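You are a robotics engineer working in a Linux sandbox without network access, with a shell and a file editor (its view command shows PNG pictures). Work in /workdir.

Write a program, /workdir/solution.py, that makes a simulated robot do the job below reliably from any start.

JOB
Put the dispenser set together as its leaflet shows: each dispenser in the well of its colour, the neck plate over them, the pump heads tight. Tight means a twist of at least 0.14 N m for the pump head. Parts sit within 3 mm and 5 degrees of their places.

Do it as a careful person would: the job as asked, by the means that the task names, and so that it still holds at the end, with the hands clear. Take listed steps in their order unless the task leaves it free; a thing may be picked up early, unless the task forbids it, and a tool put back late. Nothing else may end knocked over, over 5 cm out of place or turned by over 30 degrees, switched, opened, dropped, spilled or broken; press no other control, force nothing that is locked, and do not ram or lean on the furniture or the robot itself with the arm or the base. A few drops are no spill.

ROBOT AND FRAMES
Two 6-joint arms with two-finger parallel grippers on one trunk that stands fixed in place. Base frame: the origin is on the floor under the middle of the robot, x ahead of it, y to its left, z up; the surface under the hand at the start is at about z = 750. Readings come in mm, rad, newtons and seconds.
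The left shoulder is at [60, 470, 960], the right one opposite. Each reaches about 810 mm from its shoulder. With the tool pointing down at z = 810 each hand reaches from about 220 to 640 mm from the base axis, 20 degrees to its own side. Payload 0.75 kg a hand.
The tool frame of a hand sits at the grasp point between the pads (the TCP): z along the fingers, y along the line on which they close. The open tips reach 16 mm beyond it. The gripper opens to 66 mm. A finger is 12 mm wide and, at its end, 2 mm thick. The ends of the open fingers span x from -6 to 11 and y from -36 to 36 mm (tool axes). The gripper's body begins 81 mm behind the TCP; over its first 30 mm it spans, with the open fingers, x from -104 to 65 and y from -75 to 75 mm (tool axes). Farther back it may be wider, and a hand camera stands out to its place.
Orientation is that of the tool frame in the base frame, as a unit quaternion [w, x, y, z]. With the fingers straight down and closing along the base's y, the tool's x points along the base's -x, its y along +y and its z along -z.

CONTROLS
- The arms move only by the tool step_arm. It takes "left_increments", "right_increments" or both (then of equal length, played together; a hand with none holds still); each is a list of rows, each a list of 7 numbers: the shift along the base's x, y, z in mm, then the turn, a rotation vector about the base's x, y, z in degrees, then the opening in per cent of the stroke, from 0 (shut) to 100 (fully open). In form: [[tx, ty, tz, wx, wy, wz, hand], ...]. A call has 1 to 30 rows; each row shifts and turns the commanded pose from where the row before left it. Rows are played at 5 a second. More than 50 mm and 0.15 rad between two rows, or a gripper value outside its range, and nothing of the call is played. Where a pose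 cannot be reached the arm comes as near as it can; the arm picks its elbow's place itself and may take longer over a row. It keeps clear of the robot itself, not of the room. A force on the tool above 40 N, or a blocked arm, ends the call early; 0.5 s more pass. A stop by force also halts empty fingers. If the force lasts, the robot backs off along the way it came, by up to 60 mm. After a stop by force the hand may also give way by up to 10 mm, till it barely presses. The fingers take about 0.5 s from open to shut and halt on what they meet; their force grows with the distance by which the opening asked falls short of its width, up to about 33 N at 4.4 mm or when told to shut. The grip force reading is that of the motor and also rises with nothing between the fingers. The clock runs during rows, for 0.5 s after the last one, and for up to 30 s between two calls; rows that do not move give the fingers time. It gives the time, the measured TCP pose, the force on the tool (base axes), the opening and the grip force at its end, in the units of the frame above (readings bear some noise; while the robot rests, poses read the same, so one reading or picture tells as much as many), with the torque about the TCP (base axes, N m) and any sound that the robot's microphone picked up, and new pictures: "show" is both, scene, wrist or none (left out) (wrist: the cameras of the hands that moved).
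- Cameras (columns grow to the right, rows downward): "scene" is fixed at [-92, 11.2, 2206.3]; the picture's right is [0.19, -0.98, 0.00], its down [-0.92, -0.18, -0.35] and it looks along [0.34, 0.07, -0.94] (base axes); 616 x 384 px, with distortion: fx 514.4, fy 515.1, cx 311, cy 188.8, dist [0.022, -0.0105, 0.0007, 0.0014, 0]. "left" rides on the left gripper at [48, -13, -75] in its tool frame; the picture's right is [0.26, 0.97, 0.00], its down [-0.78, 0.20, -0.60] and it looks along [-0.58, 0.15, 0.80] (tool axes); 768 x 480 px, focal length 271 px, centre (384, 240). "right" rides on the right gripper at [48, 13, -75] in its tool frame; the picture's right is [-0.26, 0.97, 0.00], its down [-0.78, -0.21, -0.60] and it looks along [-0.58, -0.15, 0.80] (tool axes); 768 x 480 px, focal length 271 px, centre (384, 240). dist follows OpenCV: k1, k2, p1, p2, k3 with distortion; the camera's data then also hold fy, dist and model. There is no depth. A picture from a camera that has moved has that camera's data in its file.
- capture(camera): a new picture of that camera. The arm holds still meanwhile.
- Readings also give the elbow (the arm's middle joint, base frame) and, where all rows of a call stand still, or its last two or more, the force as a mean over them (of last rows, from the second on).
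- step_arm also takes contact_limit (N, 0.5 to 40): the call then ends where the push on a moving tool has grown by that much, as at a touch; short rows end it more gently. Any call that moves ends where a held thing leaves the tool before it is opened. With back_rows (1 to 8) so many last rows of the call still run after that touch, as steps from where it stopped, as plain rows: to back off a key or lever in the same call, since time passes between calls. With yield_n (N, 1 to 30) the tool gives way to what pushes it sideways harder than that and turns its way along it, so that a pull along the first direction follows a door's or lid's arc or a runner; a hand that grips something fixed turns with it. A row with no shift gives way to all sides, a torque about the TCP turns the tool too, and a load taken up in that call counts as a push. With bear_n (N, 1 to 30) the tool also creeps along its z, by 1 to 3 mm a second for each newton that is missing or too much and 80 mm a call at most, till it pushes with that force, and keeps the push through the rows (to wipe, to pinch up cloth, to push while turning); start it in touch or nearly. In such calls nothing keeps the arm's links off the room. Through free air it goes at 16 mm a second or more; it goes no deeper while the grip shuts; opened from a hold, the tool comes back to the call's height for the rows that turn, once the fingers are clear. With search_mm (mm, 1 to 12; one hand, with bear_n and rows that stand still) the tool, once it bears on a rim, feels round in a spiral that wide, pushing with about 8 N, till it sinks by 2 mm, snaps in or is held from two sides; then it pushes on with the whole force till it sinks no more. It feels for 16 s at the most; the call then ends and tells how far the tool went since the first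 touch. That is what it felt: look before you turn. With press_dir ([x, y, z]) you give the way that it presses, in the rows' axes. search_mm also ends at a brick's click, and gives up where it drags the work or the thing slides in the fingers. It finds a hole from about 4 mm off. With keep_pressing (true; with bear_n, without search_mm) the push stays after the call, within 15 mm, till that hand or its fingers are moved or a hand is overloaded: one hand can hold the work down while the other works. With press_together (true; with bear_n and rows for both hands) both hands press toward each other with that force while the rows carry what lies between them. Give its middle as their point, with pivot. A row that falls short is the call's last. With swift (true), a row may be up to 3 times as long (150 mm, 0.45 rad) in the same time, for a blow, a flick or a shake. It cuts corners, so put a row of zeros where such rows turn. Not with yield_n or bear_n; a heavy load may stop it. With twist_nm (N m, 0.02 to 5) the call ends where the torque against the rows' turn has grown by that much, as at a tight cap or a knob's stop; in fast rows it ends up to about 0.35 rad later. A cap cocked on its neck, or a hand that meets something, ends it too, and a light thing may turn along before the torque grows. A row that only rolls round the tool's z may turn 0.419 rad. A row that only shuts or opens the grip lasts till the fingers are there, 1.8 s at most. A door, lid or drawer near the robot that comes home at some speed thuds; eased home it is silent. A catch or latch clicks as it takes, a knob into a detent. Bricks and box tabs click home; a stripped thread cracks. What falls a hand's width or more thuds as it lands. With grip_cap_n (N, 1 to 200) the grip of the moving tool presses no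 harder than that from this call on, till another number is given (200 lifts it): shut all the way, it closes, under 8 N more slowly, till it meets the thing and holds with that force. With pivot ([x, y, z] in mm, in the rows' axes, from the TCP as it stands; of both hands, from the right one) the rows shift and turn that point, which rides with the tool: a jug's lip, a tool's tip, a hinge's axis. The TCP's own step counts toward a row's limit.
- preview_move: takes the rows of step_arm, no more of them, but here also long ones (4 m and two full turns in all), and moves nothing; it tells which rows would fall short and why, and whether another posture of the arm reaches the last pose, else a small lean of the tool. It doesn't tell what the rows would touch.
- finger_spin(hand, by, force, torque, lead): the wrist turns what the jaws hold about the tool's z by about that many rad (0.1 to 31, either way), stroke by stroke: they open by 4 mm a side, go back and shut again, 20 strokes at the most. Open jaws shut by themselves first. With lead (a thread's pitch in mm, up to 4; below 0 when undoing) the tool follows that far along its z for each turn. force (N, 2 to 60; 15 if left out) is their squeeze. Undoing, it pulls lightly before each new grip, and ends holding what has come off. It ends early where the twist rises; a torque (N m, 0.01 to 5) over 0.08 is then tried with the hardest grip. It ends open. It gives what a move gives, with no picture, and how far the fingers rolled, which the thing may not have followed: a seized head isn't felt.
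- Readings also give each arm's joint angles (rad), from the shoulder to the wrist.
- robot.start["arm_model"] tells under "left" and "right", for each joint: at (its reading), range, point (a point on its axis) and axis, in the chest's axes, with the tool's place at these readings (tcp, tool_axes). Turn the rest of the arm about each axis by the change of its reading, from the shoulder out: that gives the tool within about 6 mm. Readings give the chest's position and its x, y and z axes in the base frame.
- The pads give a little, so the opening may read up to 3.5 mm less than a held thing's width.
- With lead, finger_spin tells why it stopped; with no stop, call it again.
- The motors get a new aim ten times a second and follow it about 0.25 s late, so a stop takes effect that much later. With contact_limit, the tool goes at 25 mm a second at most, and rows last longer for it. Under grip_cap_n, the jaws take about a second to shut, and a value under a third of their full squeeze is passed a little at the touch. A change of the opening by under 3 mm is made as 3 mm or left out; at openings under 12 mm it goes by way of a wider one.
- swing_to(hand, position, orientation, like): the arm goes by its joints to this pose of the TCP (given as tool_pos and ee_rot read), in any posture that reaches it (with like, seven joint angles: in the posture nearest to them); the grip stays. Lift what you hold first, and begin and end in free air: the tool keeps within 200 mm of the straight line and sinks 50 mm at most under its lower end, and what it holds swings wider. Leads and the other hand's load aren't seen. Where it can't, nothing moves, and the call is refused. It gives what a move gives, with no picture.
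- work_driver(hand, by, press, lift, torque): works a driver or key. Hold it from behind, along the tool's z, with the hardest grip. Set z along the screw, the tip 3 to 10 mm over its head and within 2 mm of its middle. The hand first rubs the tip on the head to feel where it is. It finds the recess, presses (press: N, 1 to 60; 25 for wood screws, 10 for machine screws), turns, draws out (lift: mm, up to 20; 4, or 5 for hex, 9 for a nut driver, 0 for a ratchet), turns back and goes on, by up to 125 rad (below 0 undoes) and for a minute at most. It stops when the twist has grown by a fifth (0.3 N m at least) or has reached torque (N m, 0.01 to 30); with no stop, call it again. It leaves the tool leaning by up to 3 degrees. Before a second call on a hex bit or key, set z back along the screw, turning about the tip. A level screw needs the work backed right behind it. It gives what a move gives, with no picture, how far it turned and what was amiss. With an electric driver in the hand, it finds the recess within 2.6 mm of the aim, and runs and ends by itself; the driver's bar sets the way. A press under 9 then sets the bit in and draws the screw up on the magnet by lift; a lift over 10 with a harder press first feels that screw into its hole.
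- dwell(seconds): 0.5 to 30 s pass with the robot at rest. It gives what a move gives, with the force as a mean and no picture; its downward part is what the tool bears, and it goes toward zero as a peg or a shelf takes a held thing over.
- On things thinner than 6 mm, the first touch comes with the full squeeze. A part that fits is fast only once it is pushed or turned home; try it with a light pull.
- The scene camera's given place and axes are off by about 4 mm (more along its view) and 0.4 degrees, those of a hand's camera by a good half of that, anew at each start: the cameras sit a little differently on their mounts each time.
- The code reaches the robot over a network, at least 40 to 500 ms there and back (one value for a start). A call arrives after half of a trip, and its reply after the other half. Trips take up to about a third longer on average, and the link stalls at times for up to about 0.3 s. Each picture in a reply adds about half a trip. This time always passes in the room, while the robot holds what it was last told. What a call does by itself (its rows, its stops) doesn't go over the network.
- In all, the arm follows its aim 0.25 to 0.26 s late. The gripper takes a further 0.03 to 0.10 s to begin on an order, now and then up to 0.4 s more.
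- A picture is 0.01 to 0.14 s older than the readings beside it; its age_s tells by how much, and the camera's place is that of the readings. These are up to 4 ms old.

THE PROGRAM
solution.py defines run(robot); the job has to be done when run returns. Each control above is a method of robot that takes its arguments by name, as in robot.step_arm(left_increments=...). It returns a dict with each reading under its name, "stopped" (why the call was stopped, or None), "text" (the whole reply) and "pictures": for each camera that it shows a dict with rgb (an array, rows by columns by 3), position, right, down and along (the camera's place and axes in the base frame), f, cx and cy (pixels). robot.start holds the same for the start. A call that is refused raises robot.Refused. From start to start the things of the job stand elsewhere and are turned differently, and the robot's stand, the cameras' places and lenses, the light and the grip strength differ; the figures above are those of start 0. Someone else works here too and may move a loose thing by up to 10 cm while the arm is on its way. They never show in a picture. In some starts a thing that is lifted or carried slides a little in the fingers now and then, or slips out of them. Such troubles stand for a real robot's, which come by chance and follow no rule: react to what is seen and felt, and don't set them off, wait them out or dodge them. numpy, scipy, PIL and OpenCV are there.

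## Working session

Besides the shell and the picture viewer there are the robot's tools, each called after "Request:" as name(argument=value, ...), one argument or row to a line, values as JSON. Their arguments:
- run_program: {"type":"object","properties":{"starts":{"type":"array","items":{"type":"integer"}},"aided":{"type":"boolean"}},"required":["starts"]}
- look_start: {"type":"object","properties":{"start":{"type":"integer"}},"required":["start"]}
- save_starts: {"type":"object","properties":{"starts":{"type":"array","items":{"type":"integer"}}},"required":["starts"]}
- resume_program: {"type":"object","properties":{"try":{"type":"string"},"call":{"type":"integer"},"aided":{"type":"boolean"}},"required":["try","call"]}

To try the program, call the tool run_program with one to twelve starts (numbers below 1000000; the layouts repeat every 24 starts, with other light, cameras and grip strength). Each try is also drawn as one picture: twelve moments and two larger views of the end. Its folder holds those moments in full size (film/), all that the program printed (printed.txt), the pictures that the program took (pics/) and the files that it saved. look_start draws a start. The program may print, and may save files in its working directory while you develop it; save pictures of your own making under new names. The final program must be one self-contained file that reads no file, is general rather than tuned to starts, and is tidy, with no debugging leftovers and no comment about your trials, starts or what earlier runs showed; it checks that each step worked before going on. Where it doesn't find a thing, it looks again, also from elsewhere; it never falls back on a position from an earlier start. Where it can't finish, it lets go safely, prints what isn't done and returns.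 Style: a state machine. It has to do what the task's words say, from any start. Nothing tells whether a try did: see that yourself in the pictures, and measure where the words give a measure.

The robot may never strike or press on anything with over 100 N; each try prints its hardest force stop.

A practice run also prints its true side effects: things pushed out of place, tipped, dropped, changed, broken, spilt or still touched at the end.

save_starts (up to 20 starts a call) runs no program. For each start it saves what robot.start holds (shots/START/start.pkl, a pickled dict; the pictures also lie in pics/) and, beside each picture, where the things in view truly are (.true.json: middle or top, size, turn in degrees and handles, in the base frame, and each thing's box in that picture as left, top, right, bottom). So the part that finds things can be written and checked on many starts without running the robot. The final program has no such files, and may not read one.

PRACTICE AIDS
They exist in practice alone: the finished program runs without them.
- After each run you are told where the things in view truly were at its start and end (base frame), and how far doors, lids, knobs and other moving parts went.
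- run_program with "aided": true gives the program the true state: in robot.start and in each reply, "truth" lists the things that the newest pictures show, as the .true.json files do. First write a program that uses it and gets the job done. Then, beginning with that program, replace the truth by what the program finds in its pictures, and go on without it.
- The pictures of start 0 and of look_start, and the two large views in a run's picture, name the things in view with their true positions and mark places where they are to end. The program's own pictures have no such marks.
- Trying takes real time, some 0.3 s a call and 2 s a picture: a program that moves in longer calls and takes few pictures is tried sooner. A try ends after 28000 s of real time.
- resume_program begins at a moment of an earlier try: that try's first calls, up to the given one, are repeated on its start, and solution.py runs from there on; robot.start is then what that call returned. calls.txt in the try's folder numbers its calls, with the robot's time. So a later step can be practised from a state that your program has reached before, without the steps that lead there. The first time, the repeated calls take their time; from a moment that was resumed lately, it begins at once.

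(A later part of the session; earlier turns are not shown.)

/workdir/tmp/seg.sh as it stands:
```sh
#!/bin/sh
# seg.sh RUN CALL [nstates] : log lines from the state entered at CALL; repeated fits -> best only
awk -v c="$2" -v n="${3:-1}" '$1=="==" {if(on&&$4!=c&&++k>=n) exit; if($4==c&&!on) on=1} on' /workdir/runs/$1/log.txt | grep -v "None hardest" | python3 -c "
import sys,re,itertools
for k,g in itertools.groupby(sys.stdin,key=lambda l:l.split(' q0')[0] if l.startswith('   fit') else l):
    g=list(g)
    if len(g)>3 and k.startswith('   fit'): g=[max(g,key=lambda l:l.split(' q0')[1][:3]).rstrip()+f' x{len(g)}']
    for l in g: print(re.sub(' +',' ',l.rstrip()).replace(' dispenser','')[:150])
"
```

```bash
cd /workdir && sh tmp/seg.sh 030_start88 589 1; sh tmp/seg.sh 030_start92 665 1 | tail -14; dmesg 2>/dev/null | tail -3; cat /sys/fs/cgroup/memory.events /sys/fs/cgroup/memory.peak 2>/dev/null | tr '\n' ' '; free -m | head -2
```

```text
== screw call 589 sim 1074.9 real 1466 cpu 76
 glide l 1mm to [429. 102.8 954.9] calls 0 left 1.1 dF [0. 0. 0.] o30.0 #591
 glide l 1mm to [429. 102.8 954.9] calls 0 left 1.1 dF [0. 0. 0.] o30.0 #591
 fit confirm pump head n1 q0.70 d[ 0.1 -0.1 0.4][ 0.3 -0. -0. ] err[-1.5 2. 0.1] tilt 0.5/0 z863.0
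 glide l 45mm to [429. 102.8 909.9] calls 4 left 0.8 dF [ 6.6 -5.6 3.6] o30.0 #596
 6 3 8 5 6 6 5 5 7 5 5 1 3 4 5 7 7 6 7 5 -0 6 -2 glide l 50mm to [429.3 103.1 958.2] calls 4 left 4.5 dF [ 0.1 0. -3. ] o27.9 #625

 stroke tight False o0.3 z-2.3
 glide l 7mm to [429. 102.8 952.4] calls 0 left 6.9 dF [0. 0. 0.] o29.8 #628
 glide l 7mm to [429. 102.8 952.4] calls 1 left 2.2 dF [-3.1 2.5 0.1] o29.8 #629
 reg q0.49 d[ 2.7 -0.1 -0. ][-0.1 0.7 0.5] #630
 fit confirm pump head n1 q0.30 d[ 3.1 -3.4 0.4][0.8 0.5 0. ] err[-106.3 25.3 72.5] tilt 0.6/115 z788.0
PRINT SCREW: the pump head has been moved
 stroke tight False o-3.4 z-4.9
 glide l 6mm to [431.7 142.8 948.3] calls 0 left 5.6 dF [0. 0. 0.] o29.7 #733
 glide l 6mm to [431.7 142.8 948.3] calls 1 left 2.1 dF [-4.2 4.5 -3.8] o29.7 #734
 reg q0.66 d[-0.9 -3.4 0.7][ 0.4 -0. 0.3] #735
 fit confirm pump head n1 q0.64 d[0.1 0.1 0.2][ 0.1 -0.1 -0. ] err[ 0.2 2.7 -1.3] tilt 0.5/0 z859.0
 glide l 43mm to [431.7 142.8 903.3] calls 5 left 1.5 dF [-0.5 0.8 4.5] o29.7 #740
 1 7 2 8 6 5 4 3 3 2 5 9 4 5 -2 glide l 50mm to [431.8 142.9 951.4] calls 5 left 4.2 dF [-1.4 0.9 -3.7] o27.2 #762

 stroke tight False o-4.9 z-6.4
 glide l 3mm to [431.7 142.8 947.2] calls 0 left 3.1 dF [0. 0. 0.] o30.0 #765
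 glide l 3mm to [431.7 142.8 947.2] calls 1 left 2.5 dF [ 5.7 -6.3 2.7] o30.0 #766
 reg q0.48 d[-1. -3.3 0.6][ 0.3 -0.1 0.3] #767
 fit confirm pump head n1 q0.18 d[1.2 2.3 0. ][-0.3 0.1 0. ] err[107.1 -3.6 37.1] tilt 0.6/59 z819.0
PRINT SCREW: the pump head has been moved
               total        used        free      shared  buff/cache   available
Mem:            3984         349        3264          13         603        3635
```

```bash
cd /workdir && ls && wc -l src/*.py && ls runs | tail -15 && ls runs/030_start88 | head -30 && ls runs/030_start88/pics | wc -l
```

```text
__pycache__
bak
dev
mk.sh
pics
runs
shots
solution.py
src
start0
tmp
   106 src/a_geom.py
    83 src/b_kin.py
   337 src/c_shapes.py
    78 src/d_view.py
   130 src/e_cal.py
    64 src/f_terrain.py
   147 src/g_find.py
   103 src/g_fit.py
   114 src/h_room.py
   293 src/i_arm.py
   259 src/j_eyes.py
   267 src/k_plan.py
   267 src/l_job.py
  2248 total
029_start73
029_start78
029_start83
030_start101
030_start103
030_start104
030_start105
030_start106
030_start87
030_start88
030_start92
030_start94
030_start95
030_start97
030_start99
calls.txt
film
film.png
fits0.jpg
fits1.jpg
fits10.jpg
fits11.jpg
fits12.jpg
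fits13.jpg
fits14.jpg
fits15.jpg
fits16.jpg
fits17.jpg
fits18.jpg
fits19.jpg
fits2.jpg
fits20.jpg
fits21.jpg
fits3.jpg
fits4.jpg
fits5.jpg
fits6.jpg
fits7.jpg
fits8.jpg
fits9.jpg
log.txt
pics
printed.txt
servo.pkl
snap1017.pkl
572
```

```bash
cd /workdir && cat src/l_job.py
```

```text
# ------------------------------------------------------- the state machine

State = enum.Enum("State", "SURVEY CHOOSE PICK LIFT CARRY LOWER RELEASE SLIDE SETTLE SCREW CHECK "
                           "RECOVER LOOK_AGAIN PUT_BACK GIVE_UP END")

# Twists (N m) over that of turning freely that mean tight if felt once, twice and three times in a row.
TIGHT_TWISTS = (0.28, 0.2, 0.16)
MOST_SETBACKS, MOST_STATES, MOST_ATTEMPTS = 25, 350, 3


class Job:
    """Each state is a method that does one step, checks it and names the next state."""

    def __init__(self, robot):
        self.robot, self.room, calibration = robot, Room(), Calibration()
        self.arms = [Arm(robot, side, calibration, self.room) for side in SIDES]
        self.arms[0].other, self.arms[1].other = self.arms[::-1]
        self.eyes = Eyes(self.arms, self.room, calibration)
        self.planner = Planner(self.arms, self.room)
        self.move = self.taken_at = self.pump = None
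        self.tight, self.setbacks, self.attempts = set(), 0, 0

    def run(self, state=State.SURVEY):
        for count in itertools.count():
            if state is State.END:
                return
            if count > MOST_STATES or self.setbacks > MOST_SETBACKS:
                state = State.GIVE_UP
            try:
                state = getattr(self, state.name.lower())()
            except (Setback, self.robot.Refused) as trouble:
                print(f"{state.name}: {trouble}")
                self.setbacks += 3 if state in (State.SURVEY, State.LOOK_AGAIN) else 1
                state = State.END if state is State.GIVE_UP else State.RECOVER

    def glance(self):
        return [arm.look() for arm in self.arms]

    def survey(self):
        self.eyes.take_stock(self.eyes.survey(self.glance()))
        return State.CHOOSE

    def choose(self):
        room = self.room
        self.tight &= {room.well_under(pump) for pump in room.pumps if room.on_neck(pump)}
        for self.pump in room.pumps:
            if room.on_neck(self.pump) and room.well_under(self.pump) not in self.tight:
                self.eyes.inspect(self.eyes.nearer_arm(self.pump), self.pump)
                return State.SCREW if room.sits(self.pump) else State.SETTLE
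        if not room.loose():
            return State.CHECK
        self.move, self.attempts = self.planner.next_move(), 0
        return State.PICK

    def grasp(self):
        """The move's grasp on the part as it is now known to lie; a pump head's roll makes no odds."""
        at = self.move.part.pose
        if isinstance(self.move.part, Pump):
            at = pose(at[:3, 3], frame(at[:3, 2], self.move.origin[:3, 1]))
        return at @ inv(self.move.hold)

    def pick(self):
        move, arm, part = self.move, self.move.arm, self.move.part
        views = self.eyes.inspect(arm, part)
        if size(gap(move.origin @ inv(move.hold), self.grasp())) > 5:
            self.setbacks += 0.2
            return State.CHOOSE
        arm.asked_opening = move.opening
        arm.travel(backed(self.grasp(), APPROACH))
        view = arm.look()
        self.eyes.confirm(part, view)
        self.eyes.keep_track(views + [view], part)
        if arm.glide(self.grasp()) > 5:
            raise Setback(f"the hand did not get to the {part.name}")
        arm.take(part, move.width)
        self.taken_at = arm.tool
        return State.SLIDE if move.use is Use.DRAG else State.LIFT

    def lift(self):
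        arm = self.move.arm
        self.attempts += 1
        arm.lift()
        self.eyes.measure_hold(arm, [arm.look()])
        move = self.attempts <= MOST_ATTEMPTS and self.planner.with_load(self.move)
        self.move = move or self.move
        return State.CARRY if move else State.PUT_BACK

    def over_goal(self, rise):
        return shifted(self.move.goal, rise * Z) @ inv(self.move.arm.hold)

    def stops(self):
        return self.move.part.STOPS if self.move.use is Use.SEAT else Part.STOPS

    def carry(self):
        """Brings the load over its goal, and the other hand's camera to where it sees it go down."""
        arm, part, stops = self.move.arm, self.move.part, self.stops()
        arm.other.park()
        arm.travel(self.over_goal(stops[0] + RUN_UP))
        arm.claims = [self.over_goal(0), backed(self.over_goal(0), APPROACH)]
        low = self.over_goal(stops[-1])
        screens = [*self.room.known(), *arm_bodies(arm.side, low, arm.opening)]
        self.eyes.examine(arm.other, apply(self.move.goal, part.RIM), screens, [(low @ arm.mount)[:3, 3]], margin=45)
        return State.LOWER

    def sight(self):
        """Measures the load and its seat with both cameras."""
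        move, views = self.move, self.glance()
        self.eyes.measure_hold(move.arm, views)
        if move.use is Use.SEAT:
            self.move = move._replace(goal=self.eyes.sight_seat(move.part, move.goal, views))

    def lower(self):
        """Lines the load up and lets it down; if it meets something on the way, it is lifted for a new try."""
        arm, part = self.move.arm, self.move.part
        for rise in self.stops():
            for _ in range(3):
                if arm.glide(self.over_goal(rise + RUN_UP), tolerance=2) > 8:
                    return State.LIFT
                self.sight()
                if norm(arm.miss(self.over_goal(rise + RUN_UP))[0]) < 4:
                    break
            arm.glide(self.over_goal(rise), tolerance=0.9)
        if arm.glide(self.over_goal(2.5 if self.move.use is Use.SEAT else 1.5), stride=8, tolerance=1.4) < 8:
            return State.RELEASE
        self.eyes.measure_hold(arm, self.glance())
        arrived = self.room.caught(part) or norm(part.place - self.move.goal[:3, 3]) < 6
        return State.RELEASE if arrived else State.LIFT

    def release(self):
        """Lets go; a piece that has caught on its seat's rim is first shoved to and fro."""
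        room, arm, part, width = self.room, self.move.arm, self.move.part, self.move.width
        if self.move.use is Use.SEAT:
            arm.grip(width + 6)
            arm.load = None
            for _ in range(3):
                if self.eyes.refit(part, self.glance(), freedom(2, 3, 4)) > FAIR and room.sits(part):
                    break
                arm.jiggle(width)
            arm.grip(width + RELEASE)
        arm.let_go()
        views = self.glance()
        if self.eyes.refit(part, views, freedom(4, 4)) > GOOD:
            self.eyes.keep_track(views)
        else:
            self.eyes.inspect(arm, part)
        return State.CHOOSE

    def slide(self):
        """Draws the set, or a bottle that cannot be lifted where it lies, to a better place."""
        arm, part = self.move.arm, self.move.part
        arm.load = None
        if arm.drag(shifted(self.move.goal, 3 * Z) @ inv(arm.hold)) > 12:
            self.setbacks += 1
        where = arm.tool @ arm.hold
        self.room.shift(part, shifted(where, (part.pose - where)[2, 3] * Z))
        arm.let_go()
        self.eyes.inspect(arm, part)
        return State.CHOOSE

    def straddle(self, width):
        """Brings the fingers down on both sides of the pump head's collar or of its top."""
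        arm = self.eyes.nearer_arm(self.pump)
        tool = self.planner.straddle(arm, self.pump, width)
        arm.asked_opening = width + RELEASE
        arm.travel(backed(tool, 45))
        self.eyes.confirm(self.pump, arm.look())
        if arm.glide(tool, tolerance=0.9) > 5:
            raise Setback("the hand did not get round the pump head")
        return arm

    def settle(self):
        """Shoves a cocked pump head to and fro, so that it drops onto its thread."""
        arm = self.straddle(Pump.COLLAR)
        arm.grip(Pump.COLLAR + 6)
        arm.jiggle(Pump.COLLAR)
        arm.let_go()
        self.setbacks += 0.5
        return State.CHOOSE

    def stroke(self, twists):
        """Turns the pump head by its top, clear of the other nozzles, as far as the wrist goes; tells if it got tight."""
        pump, arm = self.pump, self.straddle(Pump.HEAD)
        arm.pinch(pump, Pump.HEAD)
        start, extra, tight = arm.joints[5], np.ones(1), False
        while not tight and arm.joints[5] < HIGHEST[5] - 0.2:
            twists.append(arm.roll(min(0.25 if extra[-1] < 0.08 else 0.1, HIGHEST[5] - 0.12 - arm.joints[5])))
            extra = np.r_[0, 0, twists] - np.clip(np.median(twists[:12]), 0, 0.06)
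            tight = any(extra[-count:].min() > twist for count, twist in enumerate(TIGHT_TWISTS, 1))
        arm.roll(-0.02)
        turn = start - arm.joints[5]
        pump.pose = pump.pose @ pose(turn * THREAD_PITCH / (2 * np.pi) * Z, spin(2, turn))
        arm.let_go()
        return tight

    def screw(self):
        """Screws a pump head down till it is tight, and sees that it has sunk along its thread."""
        twists = []
        for _ in range(6):
            tight = self.stroke(twists)
            if tight or self.room.offset(self.pump)[2] < -THREAD_LENGTH - 1:
                self.eyes.inspect(self.eyes.nearer_arm(self.pump), self.pump)
            if not self.room.sits(self.pump):
                break
            if tight and self.room.offset(self.pump)[2] < -THREAD_LENGTH / 2:
                self.tight.add(self.room.well_under(self.pump))
                return State.CHOOSE
        raise Setback("the pump head did not screw down tight")

    def check(self):
        room = self.room
        views = [view for arm in self.arms for view in self.eyes.look_at(room.plate, arm)]
        self.eyes.keep_track(views, room.caddy, room.plate, *room.pumps)
        if self.undone():
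            raise Setback("; ".join(self.undone()))
        for arm in self.arms:
            arm.park()
        print("The dispenser set is put together.")
        return State.END

    def recover(self):
        """Brings the hands clear, and first a part that is being carried back to where it was."""
        for arm in self.arms:
            arm.claims = []
            if arm.load in self.room.loose():
                arm.grip(0)
                if arm.holding():
                    return State.PUT_BACK
                arm.load.pose = None
            if arm.asked_opening < FULL_OPENING:
                arm.let_go()
        return State.SURVEY if self.eyes.cloud is None else State.LOOK_AGAIN

    def look_again(self):
        self.room.unsure = True
        for arm in self.arms:
            arm.withdraw()
        self.eyes.take_stock(self.eyes.tour_board())
        return State.CHOOSE

    def put_back(self):
        arm = self.move.arm
        arm.withdraw()
        arm.other.park()
        arm.travel(shifted(self.taken_at, 45 * Z))
        arm.glide(self.taken_at, stride=6, tolerance=1.5)
        arm.let_go()
        self.move.part.pose = self.move.origin
        self.setbacks += 0.5
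        return State.LOOK_AGAIN

    def undone(self):
        return ([f"a {part.name} is not in its place" for part in self.room.pieces if not self.room.sits(part)]
                + ["a pump head is not tight"] * (len(WELLS) - len(self.tight)))

    def give_up(self):
        print("Not done: " + "; ".join(self.undone() or ["the last check"]))
        if any(arm.holding() for arm in self.arms):
            self.put_back()
        for arm in self.arms:
            if arm.asked_opening < FULL_OPENING:
                arm.let_go()
            arm.park()
        return State.END


def run(robot):
    Job(robot).run()
```

```bash
cd /workdir && cat src/i_arm.py && cat tmp/lib2.py && cat tmp/seg.sh
```

```text
# ---------------------------------------------------------------- the arms

TOUCH, STRAIN = 4.0, 25.0  # N against a motion: that bear out a contact, and that end it in any case
PATIENCE = 8.0  # how far the aim may run on ahead of a hand that is held back
CARE = np.array([1, 1, 0.45, 45, 45, 45])  # how much the errors of a pose count
APPROACH = 50.0  # how far behind a grasp the straight approach begins
RELEASE = 12.0  # how much wider the fingers open to let go


class Setback(Exception):
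    """A step did not work out, so that the robot has to look and think again."""


class Arm:
    """Moves one arm in the room's true frame, and keeps its readings.

    A joint sticks till its aim leads it by its friction; lead tells, from -1
    to 1, how much of that dead band each joint's aim has taken up. The bias is
    what the last picture showed to be left of the tool's error in this posture.
    """

    def __init__(self, robot, side, calibration, room):
        self.robot, self.side, self.calibration, self.room = robot, side, calibration, room
        self.note(robot.start)
        self.lead, self.aimed, self.bias, self.asked_opening = np.zeros(6), np.zeros(6), pose(), FULL_OPENING
        self.other = self.load = self.hold = self.mount = None
        self.claims, self.goal = [], self.read
        self.random = np.random.default_rng(SIDES.index(side))

    def note(self, reply):
        def get(key):
            return np.array(reply[f"{self.side}_{key}"], float)

        joints = np.delete(get("joint angles"), 2)
        joints[[0, 3, 5]] *= -SIGN[self.side]
        self.read = pose(get("tool_pos"), forward(self.side, joints)[:3, :3])
        self.force, self.torque, self.opening = get("contact_force"), get("ft_torque"), float(get("opening"))

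    @property
    def tool(self):
        return self.bias @ self.calibration.true_tool(self.side, self.read)

    @property
    def joints(self):
        return inverse(self.side, self.tool)

    def bodies(self):
        return arm_bodies(self.side, self.tool, self.opening)

    def balls(self):
        load = [carried(self.hold, self.load.balls)] if self.load else []
        return np.vstack([hand_balls(self.opening), *load])

    def obstacles(self):
        """The parts, and the other arm both where it is and where it is about to go."""
        claimed = [body for tool in self.other.claims for body in arm_bodies(self.other.side, tool, FULL_OPENING)]
        return self.room.known(self.load) + self.other.bodies() + claimed

    def view(self, picture):
        view = View(self.side, picture, self.read, self.opening, self.other.bodies(), self.calibration)
        self.mount = view.mount
        return view

    def look(self):
        """A new view, lined up with the known things in it."""
        view = self.view(self.robot.capture(camera=self.side)["pictures"][self.side])
        if self.room.surveyed:
            loads, origin = [arm.load for arm in (self, self.other) if arm.load], pose(apply(self.tool, 60 * Z))
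            scene = Group(self.room.known(*loads), origin)
            if fit(scene, [view], loads, freedom(1.5, 0.25)) > FAIR:
                self.bias = origin @ inv(scene.pose)
            view.locate(self.calibration, self.bias)
        return view

    def play(self, changes):
        """Plays rows that change the joints' aims, each counted from now."""
        before = inverse(self.side, self.read)
        aim = before + (self.lead - SAG) * friction(self.side, before)
        rows = [[*step[:3], *step[3:] / DEG, 100 * self.asked_opening / FULL_OPENING]
                for step in itertools.starmap(gap, itertools.pairwise(forward(self.side, [aim, *(aim + changes)])))]
        for start in range(0, len(rows), 30):
            reply = self.robot.step_arm(**{self.side + "_increments": np.array(rows[start:start + 30]).tolist()})
            self.note(reply)
            if self.load:
                self.load.pose = self.tool @ self.hold
            if reply["stopped"]:
                self.lead = SAG.clip(0, 1)
                raise Setback(f"the {self.side} arm was stopped: {reply['stopped']}")
        moved, self.aimed = inverse(self.side, self.read) - before, self.aimed + changes[-1]
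        self.lead = np.where(moved * np.sign(changes[-1]) > 0.012, np.sign(moved),
                             np.clip(self.lead + (changes[-1] - moved) / friction(self.side, before), -1, 1))

    def grip(self, opening):
        self.asked_opening = min(opening, FULL_OPENING)
        self.play(np.zeros((3, 6)))

    def take_up(self, change):
        """Most of the dead band that the joints' aims have to cross to make a change."""
        band = friction(self.side, self.joints)
        return 0.8 * band * (np.sign(change) - self.lead) * np.clip(abs(change) / 0.004 - 0.5, 0, 1)

    def miss(self, tool):
        """The weighted error, at the load's lower end if there is one, and how the joints change it."""
        tip = apply(self.hold, self.load.TIP * Z) if self.load else np.zeros(3)
        return CARE * gap(self.tool @ pose(tip), tool @ pose(tip)), CARE[:, None] * jacobian(self.side, self.joints, tip)

    def way_to(self, tool):
        """The joints' change to a pose nearby; the jerky shoulder and elbow are not stirred for a trifle."""
        change, rates = inverse(self.side, tool) - self.joints, self.miss(tool)[1]
        jerks, ways = 0.8 - 0.4 * np.sign(change) * self.lead, []
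        for spared in ([], [1], [2], [1, 2]):
            used = np.delete(np.arange(6), spared)
            way = np.zeros(6)
            way[used] = np.linalg.lstsq(rates[:, used], rates @ change)[0]
            ways.append((norm(rates @ (change - way)) - min(jerks[spared].sum(), 1.3), way))
        return min(ways, key=lambda item: item[0])[1]

    def glide(self, tool, stride=15.0, tolerance=1.1):
        """Goes straight to a pose, making up for the soft joints; gives the distance left.

        It ends early where the aim has run on while something holds the hand
        back, and never stays pressing on that.
        """
        if slack(self.side, tool) < -0.03:
            raise Setback("a pose is out of reach")
        start = self.goal if norm(self.miss(self.goal)[0]) < 3 else self.tool
        way, strain, self.goal = gap(start, tool), np.zeros(6), tool
        count, done = int(size(way) / stride) + 1, 0
        for tries in range(-count - int(PATIENCE / stride), 10):
            if norm(self.miss(tool)[0]) < tolerance * (1 + 0.2 * max(tries - 1, 0)):
                break
            change = self.way_to(nudged(start, way * min((done + 1) / count, 1))) * (1 if done < count else 0.8)
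            before, rates = self.joints, jacobian(self.side, self.joints)[:3]
            asked, rows = rates @ change, int(max(norm(rates @ change) / 7, abs(change).max() / 0.06)) + 1
            self.play(self.take_up(change) + np.outer(np.arange(1, rows + 1) / rows, change))
            missed = change - (self.joints - before)
            stuck = rates @ missed @ asked > 0.5 * asked @ asked
            strain, done = missed + strain * stuck, done + (not stuck)
            lag, push = rates @ strain @ unit(asked), -self.force @ unit(asked)
            if push > STRAIN or lag > PATIENCE * (1 if push > TOUCH else 2) * (2 if unit(asked)[2] > 0.3 else 1):
                break
        if norm(self.miss(tool)[0]) > tolerance and norm(jacobian(self.side, self.joints)[:3] @ strain) > 3:
            self.play(-np.outer((0.5, 1), strain))
        return norm(gap(self.tool, tool)[:3])

    def drag(self, tool):
        """Draws something straight along against friction and then lets the joints unbend; gives the distance left."""
        start, relaxed, way = self.tool, self.aimed - self.joints, gap(self.tool, tool)
        count, done = int(size(way) / 10) + 1, 0
        for _ in range(count + 20):
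            ahead = nudged(start, way * (done + 1) / count)
            ahead[2, 3] = max(tool[2, 3], self.tool[2, 3] - 1)
            change = inverse(self.side, ahead) - self.joints
            self.play(self.take_up(change) + np.outer((0.3, 0.7, 1), change))
            done += norm(gap(self.tool, ahead)[:2]) < 7
            bend = self.aimed - self.joints - relaxed
            if done == count or norm(self.force[:2]) > STRAIN or abs(bend[0]) > 0.15:
                break
        self.play(np.outer(np.linspace(0, -1, 9)[1:], bend))
        return norm(gap(self.tool, tool)[:2])

    def follow(self, postures):
        """Swings through free air, straight in the joints from each posture to the next."""
        pace, self.bias = 0.6 if self.load else 1.0, pose()
        for posture in postures:
            start = self.joints
            change = posture - start
            bands = friction(self.side, start), friction(self.side, posture)
            change += (np.clip(change / 0.01, -0.8, 0.8) - SAG) * bands[1] - (self.lead - SAG) * bands[0]
            for count in itertools.count(2):
                shares = (1 - np.cos(np.linspace(0, np.pi, count + 1))) / 2
                path = forward(self.side, start + np.outer(shares, change))
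                turns = rotvec(path[1:, :3, :3] @ path[:-1, :3, :3].transpose(0, 2, 1))
                if (norm(np.diff(path[:, :3, 3], axis=0), axis=1).max() < 45 * pace
                        and norm(turns, axis=1).max() < 0.14
                        and np.diff(shares).max() * abs(change).max() < 0.2):
                    break
            self.play(np.outer([*shares[1:], 1], change))
            if norm(gap(self.tool, forward(self.side, posture))[:3]) > 25:
                raise Setback("the arm did not get to the end of its way")

    def route(self, goal, margin=25.0):
        """Postures that lead to the goal's through free air, or None."""
        start, balls, bodies = self.joints, self.balls(), self.obstacles()

        def free(a, b):
            count = int(np.sum(abs(b - a) * [600, 600, 450, 220, 220, 100]) / 25) + 2
            postures = a + np.outer(np.linspace(0, 1, count), b - a)
            if leeway(postures).min() < min(leeway(start), leeway(goal), 0.05):
                return False
            space = self.room.arm_space(self.side, postures, balls, bodies)
            ramp = np.arange(count) * 2.0
            return np.all(space >= np.minimum(margin, np.minimum(space[0] + ramp, space[-1] + ramp[::-1]) - 3))

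        def raised(posture, share):
            lift = self.random.normal(0, 0.12, 6) - self.random.uniform(0, 1) * np.array([0, 0.6, 0.2, 0, 0, 0])
            return np.clip(posture + share * lift, LOWEST + 0.08, HIGHEST - 0.08)

        for attempt in range(80):
            stops = [[], [(start + goal) / 2], [start, goal]][attempt and 1 + attempt // 4 % 2]
            stops = [raised(stop, 0.2 + attempt / 70) for stop in stops]
            if stops and self.room.arm_space(self.side, np.array(stops), balls, bodies).min() < margin:
                continue
            if all(itertools.starmap(free, itertools.pairwise([start, *stops, goal]))):
                return [*stops, goal]
        return None

    def roomy(self, tool):
        """The lowest pose over the given one from which the arm can swing freely."""
        inward = unit((SHOULDER[self.side] - tool[:3, 3]) * [1, 1, 0])
        tools = shifted(tool, np.array([rise * (Z + lean * inward) for rise in range(0, 140, 15) for lean in (0, 0.25)]))
        space = self.room.space(tools, self.balls(), self.obstacles())
        return tools[np.argmax(np.where(slack(self.side, tools) > 0.03, np.minimum(space, 25), -np.inf))]

    def withdraw(self):
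        above = self.roomy(self.tool)
        if size(gap(self.tool, above)) > 1:
            self.glide(above, stride=25, tolerance=4)

    def travel(self, tool, tolerance=2.0):
        self.withdraw()
        above = self.roomy(tool)
        postures = slack(self.side, above) > 0 and self.route(inverse(self.side, above))
        if not postures:
            raise Setback("no free way for the arm")
        self.follow(postures)
        self.glide(above, tolerance=2 * tolerance)
        self.glide(tool, stride=20, tolerance=tolerance)

    def park(self):
        rest = pose([270, 400 * SIGN[self.side], 1080], DOWN)
        if norm(gap(self.tool, rest)[:3]) > 60:
            self.travel(rest, tolerance=20)

    def pinch(self, part, width):
        self.grip(0)
        if not width - 4.5 < self.opening < width + 3:
            raise Setback(f"the fingers did not close on the {part.name}")

    def take(self, part, width):
        """Takes on a load, which slides to the middle between the fingers."""
        self.pinch(part, width)
        self.load, self.hold = part, inv(self.tool) @ part.pose
        self.hold[1, 3] = 0

    def holding(self):
        return self.load is not None and self.opening > 2

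    def lift(self):
        """Raises the load clear of its place."""
        tools = [shifted(self.tool, rise * Z) for rise in (45, 25, 10, 0)]
        self.glide(max(tools, key=lambda tool: slack(self.side, tool) > 0), tolerance=4)
        self.withdraw()

    def let_go(self):
        """Opens the fingers a little, backs away along them and opens them wide."""
        self.load = None
        if self.asked_opening == 0:
            self.grip(self.opening + RELEASE)
        ways = [backed(self.tool, APPROACH), shifted(self.tool, 30 * Z), self.tool]
        self.glide(max(ways, key=lambda tool: slack(self.side, tool) > 0), tolerance=4)
        self.withdraw()
        self.grip(FULL_OPENING)
        self.claims = []

    def jiggle(self, width):
        """Shoves what lies loose between the fingers a little to either side."""
        middle, reach = self.goal, (self.opening - width) / 2 + 2.6
        middle = shifted(middle, (self.tool - middle)[2, 3] * Z)
        for shift in (reach, -reach, 0):
            self.glide(middle @ pose(shift * Y), tolerance=1.3)

    def roll(self, turn):
        """Turns clockwise about the tool's axis, sinking with the thread; gives the twist against it."""
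        self.goal = self.goal @ pose(turn * THREAD_PITCH / (2 * np.pi) * Z)
        change = 0.5 * self.way_to(self.goal) + turn * np.eye(6)[5]
        self.goal = self.goal @ pose(axes=spin(2, turn))
        self.play(np.outer(np.linspace(0, 1, int(abs(turn) / 0.125) + 2)[1:], change))
        return -self.torque @ self.read[:3, 2]

    def outlooks(self, target, near, far, lowest=45 * DEG, count=1200):
        """Reachable tool poses, with their eyes, that have the target above the fingers in the picture."""
        draw = self.random.uniform
        rise, turn = np.arcsin(draw(np.sin(lowest), 1, count)), draw(-np.pi, np.pi, count)
        back = (spin(2, turn) @ spin(1, -rise))[..., 0]
        eyes = target + back * draw(near, far, (count, 1))
        ray = np.c_[draw(-0.25, 0.25, count), draw(-0.58, -0.48, count), np.ones(count)]
        axes = frame(-back, self.random.normal(size=(count, 3))) @ frame(ray, Y).transpose(0, 2, 1)
        tools = pose(eyes, axes) @ inv(self.calibration.true_mount(self.side, self.mount))
        keep = (slack(self.side, tools) > 0.1) & (abs(inverse(self.side, tools)[:, 3]) < 1.7)
        return tools[keep], eyes[keep]


import glob,sys
for m in sorted(glob.glob('/workdir/src/*.py'))+['/workdir/dev/wrap.py']: exec(compile(open(m).read(),m,'exec'))
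del print
D.f=sys.stdout
sys.path.insert(0,'/workdir/tmp')
from mont import mont
def snaps(run): return sorted(glob.glob(f'/workdir/runs/{run}*/snap*.pkl'),key=lambda f:int(f.split('snap')[1][:-4]))
def stockviews(f):
    V,cloud,P=pickle.load(open(f,'rb'))
    for v in V: v.rgb=cv2.imdecode(v.rgb,-1); v.clear=cv2.imdecode(v.clear,-1)
    return V,cloud,P
import json
def load(run,call):
    f=[s for s in snaps(run) if int(s.split('snap')[1][:-4])<=call][-1]
    return restore(f)[1]
def pics(run,a,b,job):
    d=glob.glob(f'/workdir/runs/{run}*')[0]; S=pickle.load(open(d+'/servo.pkl','rb')); V=[]; cal=job.eyes.calibration
    C=[int(l.split()[0]) for l in open(d+'/calls.txt') if 'capture' in l]
    Fs=sorted([f[:-4] for f in glob.glob(d+'/pics/*.png') if '/000_' not in f and 'scene' not in f],key=lambda f:int(f.split('/')[-1].split('_')[0]))
    for c,f in zip(C[::-1],Fs[::-1]):
        if a<=c<=b:
            sd=f.split('_')[-1]
            p=json.load(open(f+'.json')); p['rgb']=cv2.imread(f+'.png')[...,::-1].copy()
            me,ot=[[s for s in S if s[0]<=c and (s[1]==sd)==k][-1:] for k in (True,False)]
            if not me or not ot: continue
            me,ot=me[0],ot[0]
            V.append(View(sd,p,me[3],me[6],arm_bodies(ot[1],cal.true_tool(ot[1],ot[3]),ot[6]),cal)); V[-1].call=c
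    return V[::-1]
def show(V,parts,cols=6,scale=1): mont([crop(v,p,f'{v.call}') for p in parts for v in V],'/workdir/tmp/m.jpg',cols,scale)
def full(V,cols=2,scale=.8): mont([(255*(v.rgb[...,::-1]/255.)**.7).astype('u1') for v in V],'/workdir/tmp/m.jpg',cols,scale)
#!/bin/sh
# seg.sh RUN CALL [nstates] : log lines from the state entered at CALL; repeated fits -> best only
awk -v c="$2" -v n="${3:-1}" '$1=="==" {if(on&&$4!=c&&++k>=n) exit; if($4==c&&!on) on=1} on' /workdir/runs/$1/log.txt | grep -v "None hardest" | python3 -c "
import sys,re,itertools
for k,g in itertools.groupby(sys.stdin,key=lambda l:l.split(' q0')[0] if l.startswith('   fit') else l):
    g=list(g)
    if len(g)>3 and k.startswith('   fit'): g=[max(g,key=lambda l:l.split(' q0')[1][:3]).rstrip()+f' x{len(g)}']
    for l in g: print(re.sub(' +',' ',l.rstrip()).replace(' dispenser','')[:150])
"
```

```bash
cd /workdir && sh tmp/seg.sh 030_start88 589 2 | cut -c1-220 | head -80; sed -n 585,632p runs/030_start88/calls.txt | cut -c1-200
```

```text
== screw call 589 sim 1074.9 real 1466 cpu 76
 glide l 1mm to [429. 102.8 954.9] calls 0 left 1.1 dF [0. 0. 0.] o30.0 #591
 glide l 1mm to [429. 102.8 954.9] calls 0 left 1.1 dF [0. 0. 0.] o30.0 #591
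 fit confirm pump head n1 q0.70 d[ 0.1 -0.1 0.4][ 0.3 -0. -0. ] err[-1.5 2. 0.1] tilt 0.5/0 z863.0
 glide l 45mm to [429. 102.8 909.9] calls 4 left 0.8 dF [ 6.6 -5.6 3.6] o30.0 #596
 6 3 8 5 6 6 5 5 7 5 5 1 3 4 5 7 7 6 7 5 -0 6 -2 glide l 50mm to [429.3 103.1 958.2] calls 4 left 4.5 dF [ 0.1 0. -3. ] o27.9 #625

 stroke tight False o0.3 z-2.3
 glide l 7mm to [429. 102.8 952.4] calls 0 left 6.9 dF [0. 0. 0.] o29.8 #628
 glide l 7mm to [429. 102.8 952.4] calls 1 left 2.2 dF [-3.1 2.5 0.1] o29.8 #629
 reg q0.49 d[ 2.7 -0.1 -0. ][-0.1 0.7 0.5] #630
 fit confirm pump head n1 q0.30 d[ 3.1 -3.4 0.4][0.8 0.5 0. ] err[-106.3 25.3 72.5] tilt 0.6/115 z788.0
PRINT SCREW: the pump head has been moved
== recover call 630 sim 1135.8 real 1613 cpu 76
 glide l 50mm to [ 430.4 103.7 1003.5] calls 4 left 0.4 dF [ 2.7 -0.8 -1.1] o29.8 #634
585 1069.2 s step_arm
586 1069.3 s capture
587 1072.2 s step_arm
588 1074.9 s step_arm
589 1075.0 s capture
590 1078.7 s step_arm
591 1081.6 s step_arm
592 1081.8 s capture
593 1083.1 s step_arm
594 1084.2 s step_arm
595 1085.3 s step_arm
596 1086.5 s step_arm
597 1088.2 s step_arm
598 1089.1 s step_arm
599 1090.4 s step_arm
600 1091.8 s step_arm
601 1093.2 s step_arm
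602 1094.5 s step_arm
603 1095.8 s step_arm
604 1097.2 s step_arm
605 1098.5 s step_arm
606 1099.8 s step_arm
607 1101.2 s step_arm
608 1102.5 s step_arm
609 1103.8 s step_arm
610 1105.3 s step_arm
611 1106.6 s step_arm
612 1107.9 s step_arm
613 1109.2 s step_arm
614 1110.5 s step_arm
615 1111.8 s step_arm
616 1113.2 s step_arm
617 1114.5 s step_arm
618 1115.8 s step_arm
619 1116.9 s step_arm
620 1117.8 s step_arm
621 1119.4 s step_arm
622 1120.5 s step_arm
623 1121.6 s step_arm
624 1122.9 s step_arm
625 1124.2 s step_arm
626 1125.7 s step_arm
627 1132.5 s step_arm
628 1134.6 s step_arm
629 1135.8 s step_arm
630 1136.0 s capture
631 1137.3 s step_arm
632 1138.6 s step_arm
```

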